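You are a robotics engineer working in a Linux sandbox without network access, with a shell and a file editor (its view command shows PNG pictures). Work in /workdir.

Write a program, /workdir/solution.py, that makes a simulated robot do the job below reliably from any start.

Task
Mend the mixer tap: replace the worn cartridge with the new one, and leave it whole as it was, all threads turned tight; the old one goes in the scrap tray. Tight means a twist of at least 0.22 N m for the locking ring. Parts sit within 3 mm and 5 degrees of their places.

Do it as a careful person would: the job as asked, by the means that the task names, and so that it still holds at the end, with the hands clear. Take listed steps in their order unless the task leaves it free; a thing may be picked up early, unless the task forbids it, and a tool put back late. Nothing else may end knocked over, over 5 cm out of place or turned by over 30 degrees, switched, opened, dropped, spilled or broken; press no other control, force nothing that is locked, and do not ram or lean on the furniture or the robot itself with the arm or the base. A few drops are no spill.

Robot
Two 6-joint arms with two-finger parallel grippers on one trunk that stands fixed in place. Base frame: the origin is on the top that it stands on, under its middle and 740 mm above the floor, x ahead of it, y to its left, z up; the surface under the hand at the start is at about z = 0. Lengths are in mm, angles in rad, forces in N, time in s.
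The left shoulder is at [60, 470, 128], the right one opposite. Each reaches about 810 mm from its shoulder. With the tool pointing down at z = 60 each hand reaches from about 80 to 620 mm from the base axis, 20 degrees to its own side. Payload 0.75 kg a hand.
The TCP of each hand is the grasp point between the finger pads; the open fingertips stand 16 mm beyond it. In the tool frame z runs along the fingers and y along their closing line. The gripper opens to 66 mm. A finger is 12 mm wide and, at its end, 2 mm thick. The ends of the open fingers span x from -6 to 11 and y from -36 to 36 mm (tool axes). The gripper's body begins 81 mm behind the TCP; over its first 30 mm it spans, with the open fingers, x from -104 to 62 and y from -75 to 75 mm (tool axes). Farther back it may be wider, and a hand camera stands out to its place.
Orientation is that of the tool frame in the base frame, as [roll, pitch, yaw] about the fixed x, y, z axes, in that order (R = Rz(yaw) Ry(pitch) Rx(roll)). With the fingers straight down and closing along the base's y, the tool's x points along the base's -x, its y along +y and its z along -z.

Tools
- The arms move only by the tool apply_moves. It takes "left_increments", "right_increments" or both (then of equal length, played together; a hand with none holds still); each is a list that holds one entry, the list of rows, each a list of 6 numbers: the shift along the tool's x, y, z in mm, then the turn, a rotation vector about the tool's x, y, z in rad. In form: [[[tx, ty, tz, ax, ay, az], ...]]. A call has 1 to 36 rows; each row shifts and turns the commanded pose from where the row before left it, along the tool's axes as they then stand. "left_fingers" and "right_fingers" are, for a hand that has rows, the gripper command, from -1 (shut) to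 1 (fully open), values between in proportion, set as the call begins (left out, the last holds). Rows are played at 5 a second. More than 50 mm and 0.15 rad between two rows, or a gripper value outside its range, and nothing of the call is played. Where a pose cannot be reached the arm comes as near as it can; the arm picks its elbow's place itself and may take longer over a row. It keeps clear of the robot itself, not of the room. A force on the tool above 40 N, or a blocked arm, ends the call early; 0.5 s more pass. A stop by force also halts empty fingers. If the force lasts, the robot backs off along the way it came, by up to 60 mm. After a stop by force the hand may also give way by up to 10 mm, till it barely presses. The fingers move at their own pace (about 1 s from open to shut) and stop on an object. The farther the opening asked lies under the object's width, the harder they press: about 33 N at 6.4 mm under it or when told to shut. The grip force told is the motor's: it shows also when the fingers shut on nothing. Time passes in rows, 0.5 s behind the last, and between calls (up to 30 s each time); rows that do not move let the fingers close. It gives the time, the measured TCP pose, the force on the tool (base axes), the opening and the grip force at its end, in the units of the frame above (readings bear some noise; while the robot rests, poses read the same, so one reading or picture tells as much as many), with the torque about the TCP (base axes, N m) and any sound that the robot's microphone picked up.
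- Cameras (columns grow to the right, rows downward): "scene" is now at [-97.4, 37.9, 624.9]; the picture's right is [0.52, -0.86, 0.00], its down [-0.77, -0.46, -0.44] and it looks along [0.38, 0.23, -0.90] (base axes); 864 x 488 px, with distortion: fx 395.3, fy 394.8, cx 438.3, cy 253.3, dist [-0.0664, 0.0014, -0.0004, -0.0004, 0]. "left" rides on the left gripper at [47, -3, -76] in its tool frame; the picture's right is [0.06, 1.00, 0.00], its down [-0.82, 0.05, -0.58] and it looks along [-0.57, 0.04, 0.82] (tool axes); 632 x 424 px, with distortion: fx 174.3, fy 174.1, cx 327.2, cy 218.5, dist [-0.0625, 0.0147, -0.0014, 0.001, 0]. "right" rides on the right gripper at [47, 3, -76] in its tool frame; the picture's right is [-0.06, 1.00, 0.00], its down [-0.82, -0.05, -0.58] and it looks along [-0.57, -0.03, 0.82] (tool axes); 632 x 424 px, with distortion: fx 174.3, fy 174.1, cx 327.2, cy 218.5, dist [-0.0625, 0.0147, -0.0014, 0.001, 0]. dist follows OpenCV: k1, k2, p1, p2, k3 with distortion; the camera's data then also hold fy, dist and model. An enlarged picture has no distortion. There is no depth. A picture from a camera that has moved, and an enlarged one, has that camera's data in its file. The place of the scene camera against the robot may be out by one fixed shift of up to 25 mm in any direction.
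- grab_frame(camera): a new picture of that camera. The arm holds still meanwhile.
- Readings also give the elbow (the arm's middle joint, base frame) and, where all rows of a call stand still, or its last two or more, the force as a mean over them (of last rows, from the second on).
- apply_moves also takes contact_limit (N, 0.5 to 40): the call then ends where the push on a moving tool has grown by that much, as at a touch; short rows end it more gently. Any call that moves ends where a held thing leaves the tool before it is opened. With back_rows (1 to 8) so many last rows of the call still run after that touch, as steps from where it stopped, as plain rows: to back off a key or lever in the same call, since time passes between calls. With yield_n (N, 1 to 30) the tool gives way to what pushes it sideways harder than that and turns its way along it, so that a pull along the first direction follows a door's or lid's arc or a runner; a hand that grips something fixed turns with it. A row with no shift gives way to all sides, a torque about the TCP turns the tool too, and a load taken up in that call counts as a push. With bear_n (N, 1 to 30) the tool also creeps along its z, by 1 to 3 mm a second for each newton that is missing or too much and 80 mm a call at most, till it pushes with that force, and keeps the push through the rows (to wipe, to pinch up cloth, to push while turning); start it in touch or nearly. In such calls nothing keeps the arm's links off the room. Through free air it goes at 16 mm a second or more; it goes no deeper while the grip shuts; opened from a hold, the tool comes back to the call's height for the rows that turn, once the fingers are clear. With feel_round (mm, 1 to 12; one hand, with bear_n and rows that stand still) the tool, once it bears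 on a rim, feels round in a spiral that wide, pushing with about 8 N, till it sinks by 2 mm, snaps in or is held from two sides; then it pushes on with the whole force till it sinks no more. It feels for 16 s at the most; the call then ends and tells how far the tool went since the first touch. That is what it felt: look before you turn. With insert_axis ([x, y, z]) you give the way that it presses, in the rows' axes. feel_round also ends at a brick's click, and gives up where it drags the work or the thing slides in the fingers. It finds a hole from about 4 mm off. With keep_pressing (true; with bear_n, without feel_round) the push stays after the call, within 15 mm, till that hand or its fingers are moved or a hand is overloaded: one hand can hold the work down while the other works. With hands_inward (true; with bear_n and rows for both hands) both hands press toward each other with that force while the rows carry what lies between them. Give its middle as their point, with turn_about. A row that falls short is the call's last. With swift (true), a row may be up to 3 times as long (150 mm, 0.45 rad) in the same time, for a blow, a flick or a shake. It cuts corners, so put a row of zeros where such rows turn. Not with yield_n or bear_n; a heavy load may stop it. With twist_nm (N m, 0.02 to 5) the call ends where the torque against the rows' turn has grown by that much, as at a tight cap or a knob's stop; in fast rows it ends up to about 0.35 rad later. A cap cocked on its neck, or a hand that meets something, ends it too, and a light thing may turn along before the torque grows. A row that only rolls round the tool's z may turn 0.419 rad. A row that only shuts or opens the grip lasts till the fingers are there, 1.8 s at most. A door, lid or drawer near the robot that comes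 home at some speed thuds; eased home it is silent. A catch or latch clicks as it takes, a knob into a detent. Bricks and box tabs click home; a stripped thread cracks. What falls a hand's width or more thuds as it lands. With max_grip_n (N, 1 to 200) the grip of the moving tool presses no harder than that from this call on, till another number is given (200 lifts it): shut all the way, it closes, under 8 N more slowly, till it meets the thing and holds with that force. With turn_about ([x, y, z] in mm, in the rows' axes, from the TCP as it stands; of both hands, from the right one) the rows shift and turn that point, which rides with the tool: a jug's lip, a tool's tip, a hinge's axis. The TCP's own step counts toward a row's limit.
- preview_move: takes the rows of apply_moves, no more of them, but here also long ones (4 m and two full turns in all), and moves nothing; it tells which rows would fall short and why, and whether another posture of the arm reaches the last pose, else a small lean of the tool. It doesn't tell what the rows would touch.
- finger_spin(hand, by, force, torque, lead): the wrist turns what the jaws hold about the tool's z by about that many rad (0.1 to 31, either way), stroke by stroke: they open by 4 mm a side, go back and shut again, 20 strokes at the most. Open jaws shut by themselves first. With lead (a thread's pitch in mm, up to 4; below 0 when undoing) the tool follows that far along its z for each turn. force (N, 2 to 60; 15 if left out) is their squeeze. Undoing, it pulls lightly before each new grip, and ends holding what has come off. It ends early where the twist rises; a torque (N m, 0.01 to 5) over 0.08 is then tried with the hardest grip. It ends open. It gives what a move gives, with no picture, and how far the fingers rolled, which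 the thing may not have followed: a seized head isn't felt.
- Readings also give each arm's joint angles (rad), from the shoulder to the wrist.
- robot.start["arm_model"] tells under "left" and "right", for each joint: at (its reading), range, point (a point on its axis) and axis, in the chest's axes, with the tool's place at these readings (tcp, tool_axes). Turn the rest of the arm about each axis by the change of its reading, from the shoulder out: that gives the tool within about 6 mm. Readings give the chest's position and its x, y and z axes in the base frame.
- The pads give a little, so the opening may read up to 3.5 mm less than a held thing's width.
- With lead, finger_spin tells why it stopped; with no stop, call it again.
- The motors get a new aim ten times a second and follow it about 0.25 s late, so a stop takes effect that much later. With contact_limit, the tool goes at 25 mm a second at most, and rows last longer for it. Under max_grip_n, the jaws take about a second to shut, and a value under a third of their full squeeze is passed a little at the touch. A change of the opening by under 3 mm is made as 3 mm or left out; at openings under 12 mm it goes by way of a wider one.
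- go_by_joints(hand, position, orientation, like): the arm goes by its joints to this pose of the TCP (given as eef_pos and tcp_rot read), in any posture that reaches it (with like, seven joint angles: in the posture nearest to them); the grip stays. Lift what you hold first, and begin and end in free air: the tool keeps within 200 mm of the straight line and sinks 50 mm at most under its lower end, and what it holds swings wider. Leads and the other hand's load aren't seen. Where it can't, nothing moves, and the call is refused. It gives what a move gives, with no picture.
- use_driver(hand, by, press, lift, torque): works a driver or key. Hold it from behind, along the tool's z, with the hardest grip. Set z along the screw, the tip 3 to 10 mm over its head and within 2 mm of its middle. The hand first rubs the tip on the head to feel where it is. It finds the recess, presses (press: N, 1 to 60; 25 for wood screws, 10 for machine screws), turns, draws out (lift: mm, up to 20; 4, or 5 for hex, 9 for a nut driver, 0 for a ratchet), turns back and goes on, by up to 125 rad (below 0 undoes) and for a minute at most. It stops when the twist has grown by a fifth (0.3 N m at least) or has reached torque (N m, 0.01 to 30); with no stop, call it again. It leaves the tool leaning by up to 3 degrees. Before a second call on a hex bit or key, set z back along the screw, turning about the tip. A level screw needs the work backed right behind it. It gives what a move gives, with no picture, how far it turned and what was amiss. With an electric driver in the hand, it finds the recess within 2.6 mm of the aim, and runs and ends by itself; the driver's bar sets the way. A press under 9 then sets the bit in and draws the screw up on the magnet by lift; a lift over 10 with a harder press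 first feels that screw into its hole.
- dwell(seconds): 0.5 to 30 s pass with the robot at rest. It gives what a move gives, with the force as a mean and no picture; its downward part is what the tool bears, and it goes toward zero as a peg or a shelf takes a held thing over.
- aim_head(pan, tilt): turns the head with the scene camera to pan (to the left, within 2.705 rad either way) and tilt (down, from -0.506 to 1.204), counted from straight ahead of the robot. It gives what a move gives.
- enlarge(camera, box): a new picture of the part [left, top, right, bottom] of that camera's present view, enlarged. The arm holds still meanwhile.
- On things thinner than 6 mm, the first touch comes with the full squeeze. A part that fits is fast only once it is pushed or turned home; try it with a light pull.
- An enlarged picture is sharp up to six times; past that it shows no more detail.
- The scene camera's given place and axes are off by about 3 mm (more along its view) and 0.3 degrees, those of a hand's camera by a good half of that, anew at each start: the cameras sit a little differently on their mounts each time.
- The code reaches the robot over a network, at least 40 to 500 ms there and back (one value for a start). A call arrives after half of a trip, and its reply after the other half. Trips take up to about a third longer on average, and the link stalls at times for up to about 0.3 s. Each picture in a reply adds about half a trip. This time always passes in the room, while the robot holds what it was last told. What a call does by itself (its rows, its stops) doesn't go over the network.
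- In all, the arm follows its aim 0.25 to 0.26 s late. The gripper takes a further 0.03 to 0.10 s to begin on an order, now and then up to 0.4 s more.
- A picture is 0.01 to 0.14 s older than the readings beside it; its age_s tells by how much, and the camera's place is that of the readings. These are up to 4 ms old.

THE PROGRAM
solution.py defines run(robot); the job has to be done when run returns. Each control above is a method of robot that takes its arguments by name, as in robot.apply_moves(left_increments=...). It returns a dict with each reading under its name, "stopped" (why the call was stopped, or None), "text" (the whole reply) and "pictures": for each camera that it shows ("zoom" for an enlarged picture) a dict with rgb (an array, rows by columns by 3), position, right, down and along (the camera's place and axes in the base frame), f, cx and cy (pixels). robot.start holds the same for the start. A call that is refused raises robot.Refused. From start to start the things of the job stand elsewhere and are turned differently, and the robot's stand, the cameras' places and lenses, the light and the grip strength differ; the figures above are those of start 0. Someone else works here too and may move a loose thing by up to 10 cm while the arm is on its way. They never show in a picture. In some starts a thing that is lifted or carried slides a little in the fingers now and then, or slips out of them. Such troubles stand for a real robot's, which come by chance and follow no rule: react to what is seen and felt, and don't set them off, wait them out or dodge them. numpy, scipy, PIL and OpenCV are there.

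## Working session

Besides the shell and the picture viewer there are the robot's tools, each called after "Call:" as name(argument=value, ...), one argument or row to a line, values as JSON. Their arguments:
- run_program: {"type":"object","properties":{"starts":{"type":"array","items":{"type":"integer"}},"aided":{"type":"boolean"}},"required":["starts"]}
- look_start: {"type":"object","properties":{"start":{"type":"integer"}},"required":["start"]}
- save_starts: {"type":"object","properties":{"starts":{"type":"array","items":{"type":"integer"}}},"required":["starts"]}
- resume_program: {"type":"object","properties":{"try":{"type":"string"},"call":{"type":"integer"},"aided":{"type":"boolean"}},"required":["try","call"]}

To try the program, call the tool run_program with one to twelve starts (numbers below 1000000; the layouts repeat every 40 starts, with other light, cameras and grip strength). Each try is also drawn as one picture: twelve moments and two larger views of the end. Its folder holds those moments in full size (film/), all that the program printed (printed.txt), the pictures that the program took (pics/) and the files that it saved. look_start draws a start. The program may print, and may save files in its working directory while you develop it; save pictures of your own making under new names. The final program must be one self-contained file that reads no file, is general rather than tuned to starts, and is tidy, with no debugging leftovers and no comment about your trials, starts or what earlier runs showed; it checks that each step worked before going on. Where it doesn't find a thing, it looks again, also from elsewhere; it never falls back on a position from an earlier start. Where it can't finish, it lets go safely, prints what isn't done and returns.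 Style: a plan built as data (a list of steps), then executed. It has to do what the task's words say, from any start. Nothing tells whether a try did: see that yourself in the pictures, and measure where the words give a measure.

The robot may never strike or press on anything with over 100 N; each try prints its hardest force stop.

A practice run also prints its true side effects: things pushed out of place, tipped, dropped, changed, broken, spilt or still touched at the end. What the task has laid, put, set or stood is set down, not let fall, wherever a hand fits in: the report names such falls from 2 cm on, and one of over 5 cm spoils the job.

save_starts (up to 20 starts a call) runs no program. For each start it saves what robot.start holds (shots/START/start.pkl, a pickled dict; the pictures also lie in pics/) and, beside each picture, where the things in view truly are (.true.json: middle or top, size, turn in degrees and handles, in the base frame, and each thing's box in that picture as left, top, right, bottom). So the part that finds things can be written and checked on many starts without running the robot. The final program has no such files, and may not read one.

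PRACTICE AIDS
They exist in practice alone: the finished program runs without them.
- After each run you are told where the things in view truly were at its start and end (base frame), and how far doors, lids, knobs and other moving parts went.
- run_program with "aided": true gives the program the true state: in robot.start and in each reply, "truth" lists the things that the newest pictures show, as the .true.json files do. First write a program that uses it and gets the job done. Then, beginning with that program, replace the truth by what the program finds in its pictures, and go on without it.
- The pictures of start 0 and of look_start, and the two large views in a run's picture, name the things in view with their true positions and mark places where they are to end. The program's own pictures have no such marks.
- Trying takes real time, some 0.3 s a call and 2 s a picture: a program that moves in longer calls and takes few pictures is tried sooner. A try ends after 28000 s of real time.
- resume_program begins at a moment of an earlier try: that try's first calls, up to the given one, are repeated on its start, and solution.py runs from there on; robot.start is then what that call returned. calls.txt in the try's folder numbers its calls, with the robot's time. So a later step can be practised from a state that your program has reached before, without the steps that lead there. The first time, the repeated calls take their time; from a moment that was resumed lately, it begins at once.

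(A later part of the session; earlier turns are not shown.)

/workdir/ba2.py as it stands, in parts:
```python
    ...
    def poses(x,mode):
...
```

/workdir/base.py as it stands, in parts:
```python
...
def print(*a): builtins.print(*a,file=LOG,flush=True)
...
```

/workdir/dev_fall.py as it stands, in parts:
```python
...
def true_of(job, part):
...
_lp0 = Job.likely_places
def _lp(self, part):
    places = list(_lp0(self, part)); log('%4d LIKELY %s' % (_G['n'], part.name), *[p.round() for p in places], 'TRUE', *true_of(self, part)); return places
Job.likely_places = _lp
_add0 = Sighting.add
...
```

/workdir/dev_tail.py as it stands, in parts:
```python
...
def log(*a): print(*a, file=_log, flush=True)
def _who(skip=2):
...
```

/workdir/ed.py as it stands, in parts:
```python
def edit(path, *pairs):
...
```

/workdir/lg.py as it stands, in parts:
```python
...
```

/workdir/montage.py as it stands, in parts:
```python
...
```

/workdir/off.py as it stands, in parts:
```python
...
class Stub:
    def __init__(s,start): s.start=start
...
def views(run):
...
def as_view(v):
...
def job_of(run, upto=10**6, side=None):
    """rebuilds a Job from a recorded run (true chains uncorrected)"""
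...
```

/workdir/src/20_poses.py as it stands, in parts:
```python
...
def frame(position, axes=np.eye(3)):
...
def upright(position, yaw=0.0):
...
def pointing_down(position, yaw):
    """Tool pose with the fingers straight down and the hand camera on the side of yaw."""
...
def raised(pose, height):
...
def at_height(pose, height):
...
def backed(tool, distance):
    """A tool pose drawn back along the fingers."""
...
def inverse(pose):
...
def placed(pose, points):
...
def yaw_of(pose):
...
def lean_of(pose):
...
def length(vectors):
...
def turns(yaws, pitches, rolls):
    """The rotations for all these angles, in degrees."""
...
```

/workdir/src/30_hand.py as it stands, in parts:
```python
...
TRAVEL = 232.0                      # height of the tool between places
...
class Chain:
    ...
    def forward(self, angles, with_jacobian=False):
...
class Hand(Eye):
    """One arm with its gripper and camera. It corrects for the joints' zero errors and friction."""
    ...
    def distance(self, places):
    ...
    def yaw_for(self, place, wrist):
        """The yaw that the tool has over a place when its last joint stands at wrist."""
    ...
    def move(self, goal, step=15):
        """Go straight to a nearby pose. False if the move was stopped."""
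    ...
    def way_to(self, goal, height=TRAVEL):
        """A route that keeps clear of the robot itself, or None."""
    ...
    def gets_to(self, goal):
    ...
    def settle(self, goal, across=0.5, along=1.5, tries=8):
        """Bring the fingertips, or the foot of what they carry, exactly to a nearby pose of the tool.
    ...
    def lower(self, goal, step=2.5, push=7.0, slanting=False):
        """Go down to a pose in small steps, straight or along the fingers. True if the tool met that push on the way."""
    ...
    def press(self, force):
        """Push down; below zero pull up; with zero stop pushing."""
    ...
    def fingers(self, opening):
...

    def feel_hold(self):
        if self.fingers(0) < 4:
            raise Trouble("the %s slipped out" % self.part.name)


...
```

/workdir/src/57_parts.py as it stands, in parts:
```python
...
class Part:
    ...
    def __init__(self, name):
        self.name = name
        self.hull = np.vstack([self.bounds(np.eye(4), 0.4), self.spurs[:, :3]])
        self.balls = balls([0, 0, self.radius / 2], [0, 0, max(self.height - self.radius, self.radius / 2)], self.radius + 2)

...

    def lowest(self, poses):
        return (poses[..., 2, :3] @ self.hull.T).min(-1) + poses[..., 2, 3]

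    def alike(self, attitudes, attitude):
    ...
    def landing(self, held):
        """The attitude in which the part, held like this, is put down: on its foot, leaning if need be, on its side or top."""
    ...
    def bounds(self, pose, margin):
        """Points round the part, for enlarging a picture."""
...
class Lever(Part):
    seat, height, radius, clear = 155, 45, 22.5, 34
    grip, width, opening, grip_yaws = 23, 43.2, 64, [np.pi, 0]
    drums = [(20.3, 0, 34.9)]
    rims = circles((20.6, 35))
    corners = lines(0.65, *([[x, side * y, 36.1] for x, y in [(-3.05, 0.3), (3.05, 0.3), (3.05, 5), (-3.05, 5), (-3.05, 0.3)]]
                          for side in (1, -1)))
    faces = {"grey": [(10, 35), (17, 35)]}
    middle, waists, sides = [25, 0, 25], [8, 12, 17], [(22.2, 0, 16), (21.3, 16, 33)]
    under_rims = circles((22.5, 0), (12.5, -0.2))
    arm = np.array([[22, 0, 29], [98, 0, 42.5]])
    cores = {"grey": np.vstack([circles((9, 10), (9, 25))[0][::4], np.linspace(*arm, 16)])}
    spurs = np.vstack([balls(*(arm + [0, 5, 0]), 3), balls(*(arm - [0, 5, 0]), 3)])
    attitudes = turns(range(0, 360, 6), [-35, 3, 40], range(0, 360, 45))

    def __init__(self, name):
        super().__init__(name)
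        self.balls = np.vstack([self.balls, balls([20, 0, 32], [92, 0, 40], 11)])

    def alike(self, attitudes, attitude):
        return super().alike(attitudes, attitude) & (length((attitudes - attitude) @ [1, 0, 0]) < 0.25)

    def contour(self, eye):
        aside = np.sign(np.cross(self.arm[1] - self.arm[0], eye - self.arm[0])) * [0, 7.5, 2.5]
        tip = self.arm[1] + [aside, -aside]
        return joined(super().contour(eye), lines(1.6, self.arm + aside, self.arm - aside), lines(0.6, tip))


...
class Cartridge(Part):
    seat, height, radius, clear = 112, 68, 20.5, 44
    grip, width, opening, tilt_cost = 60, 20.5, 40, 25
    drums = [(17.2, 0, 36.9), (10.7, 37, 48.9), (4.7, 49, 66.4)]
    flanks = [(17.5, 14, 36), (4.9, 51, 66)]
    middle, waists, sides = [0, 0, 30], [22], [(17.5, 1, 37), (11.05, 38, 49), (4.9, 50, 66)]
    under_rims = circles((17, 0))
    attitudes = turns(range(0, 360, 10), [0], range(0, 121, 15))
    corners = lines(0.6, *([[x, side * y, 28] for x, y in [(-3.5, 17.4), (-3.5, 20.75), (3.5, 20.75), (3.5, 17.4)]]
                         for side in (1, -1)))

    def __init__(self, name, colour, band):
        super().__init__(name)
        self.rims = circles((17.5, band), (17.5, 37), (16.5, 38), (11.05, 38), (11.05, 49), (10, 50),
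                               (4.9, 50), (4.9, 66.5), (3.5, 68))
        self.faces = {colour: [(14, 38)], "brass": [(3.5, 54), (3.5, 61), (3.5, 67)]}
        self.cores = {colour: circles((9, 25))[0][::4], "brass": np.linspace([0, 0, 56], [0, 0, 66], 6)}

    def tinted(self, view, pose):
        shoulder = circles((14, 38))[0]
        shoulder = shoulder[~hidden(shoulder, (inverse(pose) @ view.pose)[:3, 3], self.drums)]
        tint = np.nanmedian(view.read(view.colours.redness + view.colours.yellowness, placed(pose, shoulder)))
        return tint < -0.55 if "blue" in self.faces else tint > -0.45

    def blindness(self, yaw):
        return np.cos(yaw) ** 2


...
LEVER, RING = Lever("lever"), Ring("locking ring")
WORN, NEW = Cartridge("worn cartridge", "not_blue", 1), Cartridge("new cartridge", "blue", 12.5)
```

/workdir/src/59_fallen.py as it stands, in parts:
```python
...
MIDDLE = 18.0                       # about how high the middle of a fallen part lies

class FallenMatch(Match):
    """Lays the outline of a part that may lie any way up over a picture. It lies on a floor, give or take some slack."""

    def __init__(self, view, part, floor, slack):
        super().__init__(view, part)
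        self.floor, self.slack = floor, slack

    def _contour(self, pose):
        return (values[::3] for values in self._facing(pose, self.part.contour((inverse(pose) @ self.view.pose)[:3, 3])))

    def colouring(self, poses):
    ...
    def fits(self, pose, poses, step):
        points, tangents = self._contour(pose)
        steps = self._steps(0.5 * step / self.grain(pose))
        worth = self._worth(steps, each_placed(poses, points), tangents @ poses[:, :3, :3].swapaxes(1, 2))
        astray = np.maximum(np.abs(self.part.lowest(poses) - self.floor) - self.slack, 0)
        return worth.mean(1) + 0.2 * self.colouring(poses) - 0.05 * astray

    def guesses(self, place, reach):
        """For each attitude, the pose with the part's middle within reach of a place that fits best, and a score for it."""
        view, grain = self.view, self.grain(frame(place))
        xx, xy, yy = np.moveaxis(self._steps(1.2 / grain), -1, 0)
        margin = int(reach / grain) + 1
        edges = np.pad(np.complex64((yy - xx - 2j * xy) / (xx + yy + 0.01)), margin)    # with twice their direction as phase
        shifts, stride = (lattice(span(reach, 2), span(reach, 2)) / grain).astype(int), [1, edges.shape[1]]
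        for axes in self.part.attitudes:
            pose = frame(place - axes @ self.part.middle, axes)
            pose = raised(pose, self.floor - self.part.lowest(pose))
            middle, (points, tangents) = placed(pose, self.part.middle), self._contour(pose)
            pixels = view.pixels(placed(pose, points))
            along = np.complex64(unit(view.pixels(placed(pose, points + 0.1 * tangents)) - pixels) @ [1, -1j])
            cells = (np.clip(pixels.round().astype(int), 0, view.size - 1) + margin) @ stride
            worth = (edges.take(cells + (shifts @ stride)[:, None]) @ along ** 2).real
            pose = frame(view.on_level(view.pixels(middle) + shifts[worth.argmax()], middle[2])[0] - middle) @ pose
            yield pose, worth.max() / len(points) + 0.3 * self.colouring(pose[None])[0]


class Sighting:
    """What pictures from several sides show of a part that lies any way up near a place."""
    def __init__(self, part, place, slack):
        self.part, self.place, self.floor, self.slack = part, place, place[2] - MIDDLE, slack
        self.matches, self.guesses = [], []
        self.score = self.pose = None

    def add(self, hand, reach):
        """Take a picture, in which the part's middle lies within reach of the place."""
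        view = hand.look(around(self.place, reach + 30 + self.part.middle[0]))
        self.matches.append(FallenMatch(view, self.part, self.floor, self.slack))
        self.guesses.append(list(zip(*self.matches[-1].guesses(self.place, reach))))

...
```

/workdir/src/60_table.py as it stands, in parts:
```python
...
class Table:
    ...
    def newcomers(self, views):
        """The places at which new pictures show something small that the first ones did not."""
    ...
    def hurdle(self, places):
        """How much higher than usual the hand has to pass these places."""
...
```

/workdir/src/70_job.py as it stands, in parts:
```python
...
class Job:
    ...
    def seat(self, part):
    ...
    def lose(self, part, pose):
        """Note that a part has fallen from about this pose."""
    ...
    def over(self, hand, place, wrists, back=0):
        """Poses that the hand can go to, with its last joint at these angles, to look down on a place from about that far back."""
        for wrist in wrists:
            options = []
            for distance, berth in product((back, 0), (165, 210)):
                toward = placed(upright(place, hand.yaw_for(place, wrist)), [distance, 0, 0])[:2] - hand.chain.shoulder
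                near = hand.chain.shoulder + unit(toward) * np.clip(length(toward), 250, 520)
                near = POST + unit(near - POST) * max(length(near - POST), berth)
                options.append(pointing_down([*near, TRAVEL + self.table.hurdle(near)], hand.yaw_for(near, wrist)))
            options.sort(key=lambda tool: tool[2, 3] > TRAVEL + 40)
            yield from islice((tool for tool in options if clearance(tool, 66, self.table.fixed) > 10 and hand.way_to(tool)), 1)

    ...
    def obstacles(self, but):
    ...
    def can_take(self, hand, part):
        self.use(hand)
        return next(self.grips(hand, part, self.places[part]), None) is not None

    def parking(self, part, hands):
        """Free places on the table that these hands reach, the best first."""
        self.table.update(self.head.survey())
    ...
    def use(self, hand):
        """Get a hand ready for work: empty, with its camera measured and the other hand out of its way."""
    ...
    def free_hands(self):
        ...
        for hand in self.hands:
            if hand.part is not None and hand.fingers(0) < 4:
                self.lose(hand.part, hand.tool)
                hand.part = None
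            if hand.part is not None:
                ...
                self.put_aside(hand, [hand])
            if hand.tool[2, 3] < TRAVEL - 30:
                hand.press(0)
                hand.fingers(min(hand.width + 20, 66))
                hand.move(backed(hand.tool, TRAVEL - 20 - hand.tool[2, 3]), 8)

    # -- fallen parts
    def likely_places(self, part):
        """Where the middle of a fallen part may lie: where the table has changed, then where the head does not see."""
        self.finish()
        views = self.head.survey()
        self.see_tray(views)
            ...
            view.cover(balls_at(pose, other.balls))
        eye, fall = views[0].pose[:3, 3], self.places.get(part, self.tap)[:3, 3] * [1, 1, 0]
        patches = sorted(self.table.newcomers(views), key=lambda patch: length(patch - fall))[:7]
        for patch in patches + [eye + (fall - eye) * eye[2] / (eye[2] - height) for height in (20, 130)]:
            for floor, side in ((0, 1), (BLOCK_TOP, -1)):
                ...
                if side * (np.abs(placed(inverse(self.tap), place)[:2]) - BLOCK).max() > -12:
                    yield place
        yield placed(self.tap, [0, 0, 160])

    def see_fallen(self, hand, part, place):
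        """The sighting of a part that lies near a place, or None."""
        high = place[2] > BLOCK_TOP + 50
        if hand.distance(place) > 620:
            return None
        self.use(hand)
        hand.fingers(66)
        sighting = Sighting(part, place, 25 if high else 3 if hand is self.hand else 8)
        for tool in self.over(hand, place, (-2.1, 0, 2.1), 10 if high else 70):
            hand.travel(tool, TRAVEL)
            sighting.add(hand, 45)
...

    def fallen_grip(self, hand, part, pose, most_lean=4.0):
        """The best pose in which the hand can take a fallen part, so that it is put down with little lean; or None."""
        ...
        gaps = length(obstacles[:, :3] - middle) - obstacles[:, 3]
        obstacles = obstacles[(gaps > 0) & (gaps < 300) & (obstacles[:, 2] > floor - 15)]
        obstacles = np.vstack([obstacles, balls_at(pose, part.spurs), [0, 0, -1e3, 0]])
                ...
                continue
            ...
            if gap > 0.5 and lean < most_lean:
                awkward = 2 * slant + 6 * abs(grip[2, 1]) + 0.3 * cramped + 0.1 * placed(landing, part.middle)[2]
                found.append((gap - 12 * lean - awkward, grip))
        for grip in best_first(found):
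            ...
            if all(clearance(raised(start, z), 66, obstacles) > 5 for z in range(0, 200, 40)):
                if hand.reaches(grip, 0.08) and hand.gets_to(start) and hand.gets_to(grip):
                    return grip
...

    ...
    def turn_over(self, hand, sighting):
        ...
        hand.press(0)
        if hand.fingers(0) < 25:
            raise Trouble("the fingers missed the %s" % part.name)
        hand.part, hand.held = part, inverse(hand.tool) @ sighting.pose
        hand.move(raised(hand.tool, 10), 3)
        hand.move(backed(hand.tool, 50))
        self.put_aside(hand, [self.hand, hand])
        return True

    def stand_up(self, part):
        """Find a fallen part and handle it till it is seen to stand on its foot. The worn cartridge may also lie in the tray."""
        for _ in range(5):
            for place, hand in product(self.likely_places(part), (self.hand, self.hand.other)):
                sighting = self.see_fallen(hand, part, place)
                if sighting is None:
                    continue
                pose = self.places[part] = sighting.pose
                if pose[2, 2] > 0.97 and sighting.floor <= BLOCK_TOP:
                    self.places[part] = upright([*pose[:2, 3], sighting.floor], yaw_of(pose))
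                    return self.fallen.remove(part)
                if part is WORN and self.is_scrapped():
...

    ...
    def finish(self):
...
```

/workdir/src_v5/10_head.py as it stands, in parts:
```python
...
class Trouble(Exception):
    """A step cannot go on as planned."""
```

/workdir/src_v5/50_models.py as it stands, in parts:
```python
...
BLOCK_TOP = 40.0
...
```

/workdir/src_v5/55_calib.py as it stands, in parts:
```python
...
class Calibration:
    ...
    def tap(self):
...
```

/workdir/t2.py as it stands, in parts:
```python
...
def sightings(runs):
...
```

View /workdir/v/h.png

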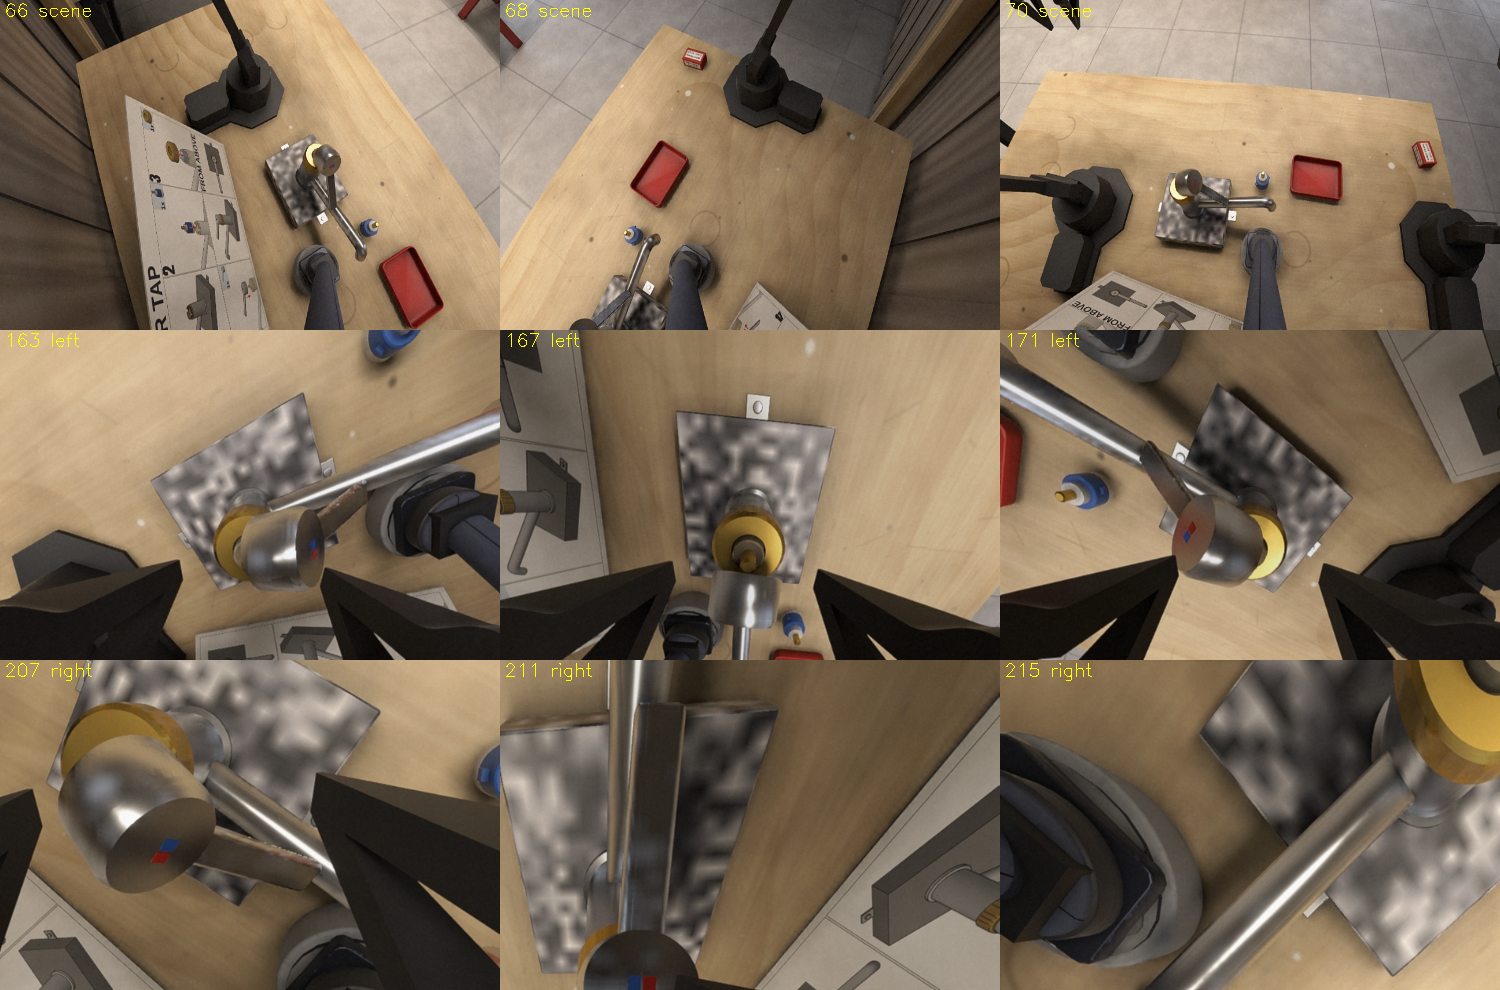

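```bash
cd /workdir && for s in 122 178; do python3 lg.py 031 $s 'TROUBLE|STOP|SEEN|GRIP|LIKELY|MATCH.*new|pick/move' | cut -c1-200 | head -24; done; for r in 021_start44 022_start80 023_start121; do echo $r; grep -B3 -m1 "slipped out" runs/$r/log.txt | cut -c1-200; done; grep -l "left the tool" runs/0[0-2]*/log.txt | grep -v "02[5-8]_"
```

```text
 30 MATCH find_new/spot new cartridge share 0.13 none (0.1 s)
 31 MATCH find_new/spot new cartridge share 0.89 at [192.8 105.3 1.3] off [3.1 9.1 1.3] turn [ -0.2 0.3 -66.5] (0.1 s)
 207 MATCH fit_new/bring_over/fetch/pick/search/spot new cartridge share 0.75 at [192.8 105.6 0.2] off [ 0.2 0.3 -1. ] turn [ 0.4 -0.1 0. ] (0.1 s)
209 l pick/move/follow p 193.9 105.9 100.6 tilt 0.3 q6 0.29 F 0.5 -1.7 5.4 tw-0.02 w 40.3
 210 MATCH fit_new/bring_over/fetch/pick new cartridge share 0.80 at [193.2 106.3 0.5] off [0.6 0.5 0.3] turn [ 0.1 -0. 0.2] (0.1 s)
228 l pick/move/follow p 191.8 105.9 66.7 tilt 0.4 q6 0.28 F -0.5 1.6 -8.2 tw 0.05 w 20.2
229 l pick/move/follow p 190.4 106.2 95.3 tilt 0.5 q6 0.28 F 0.6 2.0 -8.5 tw 0.07 w 20.2
 230 MATCH fit_new/bring_over/fetch/pick/check_hold new cartridge share 0.88 at [190.3 106.7 35.6] off [-1.1 0.3 0.9] turn [ 0. 0.2 -0.2] held [ 0.3 0.7 59.7] (0.3 s)
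 232 TROUBLE fit_new/bring_over/carry/travel/follow/feel_hold: the new cartridge slipped out
 241 LIKELY new cartridge [133. 78. 18.] [190. 103. 18.] [251. 124. 18.] [325. 15. 160.] TRUE [125.45 70.23 18. ] 90
 254 SEEN3 left new cartridge near [133. 78. 18.] score 0.63 at [154. 90. 19.] tilt 90 low 1.3 err [-1. 2. 1.] TRUE [125. 70. 18.] 90 (1 s)
 256 GRIP slant 2 side 1 swing 92 lean 90 height 6.7 q [ 1.36 0.33 1.84 0.01 1.04 -1.3 ]
 259 SEEN4 left new cartridge near [128. 75. 18.] score 0.65 at [153. 89. 18.] tilt 89 low 0.2 err [-1. 2. 0.] TRUE [125. 70. 18.] 90 (1 s)
 293 NO GRIP [220. 190. 18.] most 1.1 (0.1 s)
 log('%4d GRIP%s slant %.0f side %.0f swing %.0f lean %.0f height %.1f q %s' % (_G['n'], '?' * (most < 3), *np.degrees(np.arccos(np.clip([-grip[2, 2], np.sqrt(1 - grip[2, 1] ** 2), -tool[2, 2], part.l
 30 MATCH find_new/spot new cartridge share 0.79 at [238. 219.9 1.4] off [2.6 0.6 1.4] turn [ 0.1 0.3 40.5] (0.1 s)
 186 MATCH fit_new/bring_over/fetch/pick/search/spot new cartridge share 0.73 at [238. 220.9 0.8] off [ 0.8 -0.6 -0.6] turn [ 0.1 -0.3 0.3] (0.1 s)
188 l pick/move/follow p 232.6 220.6 99.6 tilt10.2 q6 1.36 F -0.4 -1.0 5.8 tw-0.03 w 40.6
 189 MATCH fit_new/bring_over/fetch/pick new cartridge share 0.84 at [238.8 221.9 1. ] off [ 0.2 -1.3 0.2] turn [-0. 0. 0.1] (0.1 s)
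206 l pick/move/follow p 239.1 222.1 67.0 tilt 8.9 q6 1.34 F 0.2 -0.4 -9.5 tw 0.02 w 20.6
207 l pick/move/follow p 225.6 216.5 158.2 tilt 8.9 q6 1.33 F 1.4 -3.6 3.7 tw-0.00 w 0.0 STOP the held thing left the tool; the comman 
208 l follow/feel_hold/fingers p 224.6 216.4 158.0 tilt 8.7 q6 1.32 F -2.1 3.4 -5.5 tw-0.02 w 0.0
 208 TROUBLE fit_new/bring_over/fetch/pick/move/follow/feel_hold: the new cartridge slipped out
 220 LIKELY new cartridge [201. 243. 18.] [133. 219. 18.] [400. 63. 18.] [366. 60. 58.] [226. 217. 18.] [300. 263. 18.] [318. 18. 160.] TRUE [185.61 243.92 18. ] 90
 233 SEEN3 left new cartridge near [201. 243. 18.] score 0.61 at [215. 231. 16.] tilt 90 low -1.3 err [-1. 2. -1.] TRUE [186. 244. 18.] 90 (1 s)
 233 GRIP slant 2 side 0 swing 92 lean 90 height 7.3 q [ 1.02 -0.01 2.35 0.02 0.83 -2.59]
 236 SEEN4 left new cartridge near [188. 244. 18.] score 0.61 at [216. 230. 19.] tilt 89 low 1.2 err [-0. 1. 1.] TRUE [186. 244. 18.] 90 (1 s)
 log('%4d GRIP%s slant %.0f side %.0f swing %.0f lean %.0f height %.1f q %s' % (_G['n'], '?' * (most < 3), *np.degrees(np.arccos(np.clip([-grip[2, 2], np.sqrt(1 - grip[2, 1] ** 2), -tool[2, 2], part.l
021_start44
  49        picture left remove/take_off/check_hold
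  49        MATCH remove/take_off/check_hold lever share 0.33 none (0.4 s)
  50   79.8 l remove/take_off/check_hold/fingers           p   -0.7    0.9  208.1 tilt 0.3 q6-0.24 F  2.0-13.1   4.2 tw-0.02 w  0.0  
  50        TROUBLE remove/take_off/check_hold: the lever slipped out
022_start80
 242        picture left fit_ring/bring_over/fetch/pick/check_hold
 242        MATCH fit_ring/bring_over/fetch/pick/check_hold locking ring share 0.29 none (0.9 s)
 243  354.0 l ing/bring_over/fetch/pick/check_hold/fingers p   35.8  209.7   56.4 tilt 1.2 q6 0.08 F  1.0  2.4  -1.6 tw 0.04 w  0.0  
 243        TROUBLE fit_ring/bring_over/fetch/pick/check_hold: the locking ring slipped out
023_start121
 229        picture left drop/fetch/pick/check_hold
 229        MATCH drop/fetch/pick/check_hold new cartridge share 0.49 none (1.3 s)
 230  317.6 l drop/fetch/pick/check_hold/fingers           p  273.0  -41.2   90.1 tilt 0.3 q6-0.11 F  3.5-10.4  -2.3 tw-0.03 w  0.0  
 230        TROUBLE drop/fetch/pick/check_hold: the new cartridge slipped out
runs/009_start1/log.txt
runs/014_start10/log.txt
runs/016_start2/log.txt
runs/016_start4/log.txt
runs/018_start10/log.txt
runs/020_start13/log.txt
runs/020_start42/log.txt
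runs/021_start44/log.txt
runs/022_start56/log.txt
runs/022_start80/log.txt
runs/022_start82/log.txt
runs/023_start121/log.txt
runs/023_start122/log.txt
runs/024_start44/log.txt
```

```bash
cd /workdir && python3 lg.py 031 56 '' 158 175 | cut -c1-150;  cat > t1.py <<'E'
from off import *
V=views('031_start56'); ims=[]
for v in V:
    if v['n'] in (165,167,177):
        a=cv2.imread(v['file']); a=cv2.resize(a,(500,330)); cv2.putText(a,'%d %s'%(v['n'],v['side']),(4,16),0,0.6,(0,255,255),1); ims.append(a)
cv2.imwrite('v/h.png',np.hstack(ims))
E
python3 t1.py
```

```text
158 l grasp/lower/nudge p -0.3 0.4 172.9 tilt 0.1 q6-0.26 F 5.9-26.2 7.3 tw 0.02 w 39.8
159 l rip_on_tap/grasp/fingers p -0.7 -0.1 172.1 tilt 0.2 q6-0.27 F 3.6-15.1 6.3 tw 0.02 w 20.6
160 l ake_off/pull_loose/press p -0.7 -0.2 172.3 tilt 0.2 q6-0.27 F -0.1 1.0 -7.7 tw 0.02 w 20.6
161 l ake_off/pull_loose/press p -1.1 0.1 175.4 tilt 0.7 q6-0.26 F -0.5 -1.6 -5.5 tw 0.06 w 20.6
162 l take_off/move/follow p -1.6 0.1 196.8 tilt 0.6 q6-0.27 F -1.0 3.8 -2.3 tw-0.06 w 8.6 STOP the held thing left the tool; the comman 
163 l follow/feel_hold/fingers p -1.9 0.3 196.4 tilt 0.7 q6-0.27 F 4.3-16.4 2.9 tw-0.01 w 8.6
164 l take_off/move/follow p 0.1 0.7 221.6 tilt 1.3 q6-0.26 F -5.8 27.2 -12.7 tw 0.04 w 8.6
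 165 picture left scrap_worn/fetch/take_off/check_hold
 165 MATCH scrap_worn/fetch/take_off/check_hold worn cartridge share 0.48 none (0.3 s)
166 l k_hold/feel_hold/fingers p -0.1 1.2 221.9 tilt 1.5 q6-0.26 F 4.3-20.6 6.9 tw-0.05 w 8.6
 167 picture left scrap_worn/fetch/take_off/check_hold
 167 MATCH scrap_worn/fetch/take_off/check_hold worn cartridge share 0.37 none (0.3 s)
168 l k_hold/feel_hold/fingers p -0.9 1.9 221.2 tilt 1.7 q6-0.26 F 1.7 -5.9 -1.7 tw-0.07 w 8.6
171 l carry/travel/follow p 31.4 -0.6 239.4 tilt 1.1 q6-0.11 F 1.1 -9.5 5.6 tw-0.07 w 0.0 STOP the held thing left the tool; the comman 
172 l follow/feel_hold/fingers p 31.2 -0.1 239.4 tilt 1.2 q6-0.11 F 0.9 0.3 -4.7 tw-0.01 w 0.0
 172 TROUBLE scrap_worn/carry/travel/follow/feel_hold: the worn cartridge slipped out
173 l free_hands/fingers p 31.1 1.1 239.7 tilt 1.5 q6-0.11 F -1.4 1.5 -5.7 tw-0.03 w 0.0
174 l p_worn/is_on_tap/fingers p 30.8 2.0 240.2 tilt 1.8 q6-0.11 F 2.6-14.4 3.9 tw-0.03 w 40.0
```

View /workdir/v/h.png

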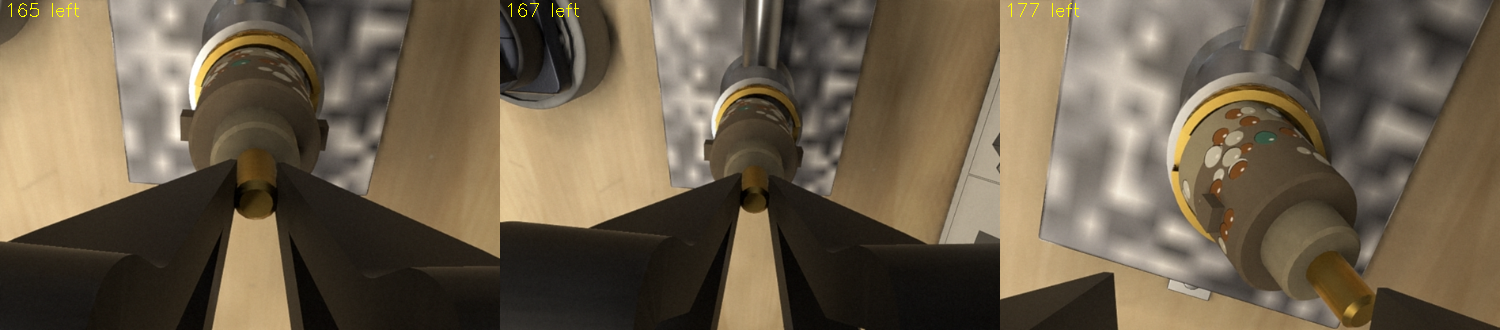

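```bash
cd /workdir && python3 - <<'E'
from ed import edit
edit('src/30_hand.py',
("""    def feel_hold(self):
        if self.fingers(0) < 4:
""","""    def holds(self):
        \"\"\"Whether the fingers still have the part, and not just the tip of a stem.\"\"\"
        return self.fingers(0) > 0.7 * self.part.width

    def feel_hold(self):
        if not self.holds():
"""))
edit('src/57_parts.py',
("""        self.hull = np.vstack([self.bounds(np.eye(4), 0.4), self.spurs[:, :3]])
""","""        self.trunk = self.bounds(np.eye(4), 0.4)
        self.hull = np.vstack([self.trunk, self.spurs[:, :3]])
"""),
("""    def lowest(self, poses):
        return (poses[..., 2, :3] @ self.hull.T).min(-1) + poses[..., 2, 3]
""","""    def lowest(self, poses, perched=False):
        \"\"\"The height of the part's lowest point. Of a part that is perched on the tap, the spurs may hang lower.\"\"\"
        return (poses[..., 2, :3] @ (self.trunk if perched else self.hull).T).min(-1) + poses[..., 2, 3]
"""),
("""    attitudes = turns(range(0, 360, 6), [-35, 3, 40], range(0, 360, 45))
""","""    attitudes = np.vstack([turns(range(0, 360, 6), [-35, 3, 40], range(0, 360, 45)), turns(range(0, 360, 8), [65], [-30, 0, 30])])
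"""),
("middle, waists, sides = [0, 0, 30], [22],","middle, waists, sides = [0, 0, 30], [22, 51],"))
edit('src/59_fallen.py',
("""

class FallenMatch""","""

def is_perched(place):
    return place[2] > BLOCK_TOP + 60


class FallenMatch"""),
("""    def __init__(self, view, part, floor, slack):
        super().__init__(view, part)
        self.floor, self.slack = floor, slack
""","""    def __init__(self, view, part, place, slack):
        super().__init__(view, part)
        self.place, self.slack = place, slack

    def _over_floor(self, poses):
        return self.part.lowest(poses, is_perched(self.place)) - self.place[2] + MIDDLE
"""),
("It lies on a floor, give or take some slack.","It lies on the floor under a place, give or take some slack."),
("np.abs(self.part.lowest(poses) - self.floor)","np.abs(self._over_floor(poses))"),
("""    def guesses(self, place, reach):
        \"\"\"For each attitude, the pose with the part's middle within reach of a place that fits best, and a score for it.\"\"\"
        view, grain = self.view, self.grain(frame(place))
""","""    def guesses(self, reach):
        \"\"\"For each attitude, the pose with the part's middle within reach of the place that fits best, and a score for it.\"\"\"
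        view, grain = self.view, self.grain(frame(self.place))
"""),
("""            pose = frame(place - axes @ self.part.middle, axes)
            pose = raised(pose, self.floor - self.part.lowest(pose))
""","""            pose = frame(self.place - axes @ self.part.middle, axes)
            pose = raised(pose, -self._over_floor(pose))
"""),
("FallenMatch(view, self.part, self.floor, self.slack)","FallenMatch(view, self.part, self.place, self.slack)"),
("guesses(self.place, reach)","guesses(reach)"))
edit('src/70_job.py',
("""                options.append(pointing_down([*near, TRAVEL + self.table.hurdle(near)], hand.yaw_for(near, wrist)))
            options.sort(key=lambda tool: tool[2, 3] > TRAVEL + 40)
""","""                if hand.distance(near) < 560:
                    height = max(TRAVEL + self.table.hurdle(near), place[2] + 62)
                    options.append(pointing_down([*near, height], hand.yaw_for(near, wrist)))
            options.sort(key=lambda tool: tool[2, 3] > TRAVEL + 40)
"""),
("""            if hand.part is not None and hand.fingers(0) < 4:
                self.lose(hand.part, hand.tool)
""","""            if hand.part is not None and not hand.holds():
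                if hand.width > 4:
                    hand.lower(at_height(hand.tool, 30), 3)
                self.lose(hand.part, hand.tool)
"""),
("""            if hand.tool[2, 3] < TRAVEL - 30:
                hand.press(0)
                hand.fingers(min(hand.width + 20, 66))
                hand.move(backed(hand.tool, TRAVEL - 20 - hand.tool[2, 3]), 8)
""","""            if hand.tool[2, 3] < TRAVEL - 5:
                hand.press(0)
                hand.fingers(min(hand.width + 20, 66))
                hand.move(backed(hand.tool, TRAVEL - hand.tool[2, 3]), 8)
"""),
("""        \"\"\"Where the middle of a fallen part may lie: where the table has changed, then where the head does not see.\"\"\"
        self.finish()
""","""        \"\"\"Where the middle of a fallen part may lie: on the tap, where the table has changed, where the head does not see.\"\"\"
        fall = self.places.get(part, self.tap)[:3, 3] * [1, 1, 0]
        if length(fall - self.tap[:3, 3]) < 70:
            yield placed(self.seat(part), [0, 0, 15 + MIDDLE])
        self.finish()
"""),
("""        eye, fall = views[0].pose[:3, 3], self.places.get(part, self.tap)[:3, 3] * [1, 1, 0]
        patches = sorted(self.table.newcomers(views), key=lambda patch: length(patch - fall))[:7]
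""","""        eye, patches = views[0].pose[:3, 3], sorted(self.table.newcomers(views), key=lambda patch: length(patch - fall))[:7]
"""),
("""                    yield place
        yield placed(self.tap, [0, 0, 160])
""","""                    yield place
"""),
("""        high = place[2] > BLOCK_TOP + 50
        if hand.distance(place) > 620:
            return None
        self.use(hand)
        hand.fingers(66)
        sighting = Sighting(part, place, 25 if high else 3 if hand is self.hand else 8)
        for tool in self.over(hand, place, (-2.1, 0, 2.1), 10 if high else 70):
""","""        self.use(hand)
        hand.fingers(66)
        sighting = Sighting(part, place, 15 if is_perched(place) else 3 if hand is self.hand else 8)
        for tool in self.over(hand, place, (-2.1, 0, 2.1), 10 if is_perched(place) else 70):
"""),
("""        obstacles = obstacles[(gaps > 0) & (gaps < 300)""","""        obstacles = obstacles[(gaps > 25 * is_perched(middle)) & (gaps < 300)"""),
("""                awkward = 2 * slant + 6 * abs(grip[2, 1]) + 0.3 * cramped + 0.1 * placed(landing, part.middle)[2]
""","""                awkward = 2 * slant + 6 * abs(grip[2, 1]) + 0.3 * cramped + 0.1 * (placed(landing, part.middle)[2] + (waist > 40) * waist)
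"""),
("hand.gets_to(start) and hand.gets_to(grip)","hand.gets_to(grip) and hand.way_to(start)"),
("""        if hand.fingers(0) < 25:
            raise Trouble("the fingers missed the %s" % part.name)
        hand.part, hand.held = part, inverse(hand.tool) @ sighting.pose
        hand.move(raised(hand.tool, 10), 3)
        hand.move(backed(hand.tool, 50))
""","""        hand.part, hand.held = part, inverse(hand.tool) @ sighting.pose
        hand.feel_hold()
        if is_perched(sighting.place):
            hand.move(raised(hand.tool, 40), 3)
        else:
            hand.move(raised(hand.tool, 10), 3)
            hand.move(backed(hand.tool, 50))
"""),
("""        for _ in range(5):
            for place, hand in product(self.likely_places(part), (self.hand, self.hand.other)):
                sighting = self.see_fallen(hand, part, place)
                if sighting is None:
                    continue
                pose""","""        for _ in range(5):
            for hand, sighting in self.sightings(part):
                pose"""),
("""    def fallen_grip(self""","""    def sightings(self, part):
        \"\"\"Sightings of a fallen part, each with the hand that made it. The second hand comes if the first one cannot take it.\"\"\"
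        for place in self.likely_places(part):
            for hand in (hand for hand in (self.hand, self.hand.other) if hand.distance(place) < 590):
                sighting = self.see_fallen(hand, part, place)
                if sighting is None:
                    break
                yield hand, sighting

    def fallen_grip(self"""),
("""                pose = self.places[part] = sighting.pose
                if pose[2, 2] > 0.97 and sighting.floor <= BLOCK_TOP:
                    self.places[part] = upright([*pose[:2, 3], sighting.floor], yaw_of(pose))
""","""                pose = self.places[part] = sighting.pose
                if pose[2, 2] > 0.97 and not is_perched(sighting.place):
                    self.places[part] = upright([*pose[:2, 3], sighting.place[2] - MIDDLE], yaw_of(pose))
"""))
edit('src/59_fallen.py',("self.part, self.place, self.floor, self.slack = part, place, place[2] - MIDDLE, slack","self.part, self.place, self.slack = part, place, slack"))
edit('dev_fall.py',("""    places = list(_lp0(self, part)); log('%4d LIKELY %s' % (_G['n'], part.name), *[p.round() for p in places], 'TRUE', *true_of(self, part)); return places
""","""    for p in _lp0(self, part): log('%4d LIKELY %s' % (_G['n'], part.name), p.round(), 'TRUE', *true_of(self, part)); yield p
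"""))
E
cat > dev_slip.py <<'E'

# ================= development: let parts fall shortly after they are lifted, to practise the recovery
_rng = np.random.default_rng(int(_time.time() * 1000) % 100000)
_S = {'part': None, 'done': 0}
_follow0 = Hand.follow
def _follow(self, path):
    who = _who(); job = _G['job']
    if self.part is None: _S['part'] = None
    elif _S['part'] is not self.part:
        at_tap = length((self.tool - job.tap)[:2, 3]) < 20
        _S['part'], _S['from'] = self.part, self.tool[:3, 3].copy()
        _S['at'] = _rng.uniform(12, 75) if _rng.random() < (0.75 if at_tap else 0.3) and 'turn_over' not in who and not _S.get((self.part.name, at_tap)) else 1e9
        _S[(self.part.name, at_tap)] = True
    if self.part is not None:
        for k, angles in enumerate(path):
            if length(self.true.forward(angles)[:3, 3] - _S['from']) > _S['at']:
                _S['at'] = 1e9; _follow0(self, path[:k + 1]); log('DROP', self.part.name, self.tool[:3, 3], 'after', length(self.tool[:3, 3] - _S['from']))
                self.fingers(self.width + 6); self.fingers(0); self.stopped = 'left the tool'
                if self.holds(): return _follow0(self, path[k:])
                self.feel_hold()
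    return _follow0(self, path)
Hand.follow = _follow
E
cat > t1.py <<'E'
from off import *
import time
for run,ns,part in (('031_start95',(163,167,171),LEVER),('031_start56',(286,290,294),WORN)):
    V={v['n']:v for v in views(run)}; ns=[n for n in V if ns[0]-3<=n<=ns[-1] and V[n]['side']!='scene']; job=job_of(run,ns[-1]); place=placed(job.seat(part),[0,0,33])
    s=Sighting(part,place,15)
    for n in ns:
        class H: look=lambda self,p: as_view(V[n])
        s.add(H(),45)
    print(ns,s.settle(),s.score,s.pose[:3,3],np.degrees(lean_of(s.pose)),part.lowest(s.pose,True))
    job.hand.clears_robot=lambda path: True
    t=time.time(); g=job.fallen_grip(job.hand,part,s.pose); print(time.time()-t)
    if g is not None: tool=inverse(s.pose)@g; print(g[:3,3],np.degrees([np.pi-lean_of(g),np.pi-lean_of(tool),lean_of(part.landing(inverse(tool)))]),tool[:3,3])
E
python3 t1.py
```

```text
[163, 167, 171] False 0.20099525968015539 [ 86.43 156.8  194.34] 90.25499763930752 173.8391215484313Traceback (most recent call last):
  File "/workdir/t1.py", line 11, in <module>
    t=time.time(); g=job.fallen_grip(job.hand,part,s.pose); print(time.time()-t)
                     ~~~~~~~~~~~~~~~^^^^^^^^^^^^^^^^^^^^^^
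  File "/workdir/src/70_job.py", line 497, in fallen_grip
    obstacles = np.vstack([self.obstacles(part)] + [balls_at(self.tray, RIM_BALLS)] * (self.tray is not None))
                                                    ~~~~~~~~^^^^^^^^^^^^^^^^^^^^^^
  File "/workdir/src/50_models.py", line 40, in balls_at
    return np.column_stack([placed(pose, local[:, :3]), local[:, 3]])
                            ~~~~~~^^^^^^^^^^^^^^^^^^^^
  File "/workdir/src/20_poses.py", line 50, in placed
    return np.asarray(points, float) @ pose[:3, :3].T + pose[:3, 3]
                                       ~~~~^^^^^^^^
TypeError: 'NoneType' object is not subscriptable
```

```bash
cd /workdir; ls; wc -l src/*; cat build.sh
```

```text
an1.py
an10.py
an11.py
an12.py
an13.py
an14.py
an15.py
an16.py
an17.py
an18.py
an19.py
an2.py
an20.py
an21.py
an22.py
an23.py
an24.py
an25.py
an26.py
an3.py
an4.py
an5.py
an6.py
an7.py
an8.py
an9.py
ba.py
ba2.py
base.py
build.sh
dev.py
dev_drop.py
dev_exp.py
dev_fall.py
dev_slip.py
dev_tail.py
dev_truth.py
ed.py
exp.py
fl.sh
g1.py
g2.py
g3.py
g4.py
lg.py
lib.py
model1.py
montage.py
names.py
off.py
pics
plot.py
rec.py
runs
sh1.py
shots
solution.py
src
src_v1
src_v2
src_v3
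src_v4
src_v5
start0
survey.py
t1.py
t2.py
t3.py
v
    19 src/10_head.py
    94 src/20_poses.py
   392 src/30_hand.py
   193 src/40_view.py
    80 src/50_models.py
   133 src/55_calib.py
   140 src/57_parts.py
   186 src/58_match.py
    86 src/59_fallen.py
   100 src/60_table.py
   695 src/70_job.py
    37 src/80_plan.py
  2155 total
#!/bin/bash
# build.sh [extra files...]: solution.py = src + extras
cd /workdir; cat src/[1-8]*.py "$@" > solution.py; mkdir -p /tmp/b; (cd /tmp/b && python3 -c "import runpy; runpy.run_path('/workdir/solution.py')" && python3 /workdir/names.py /workdir/solution.py); wc -l solution.py
```

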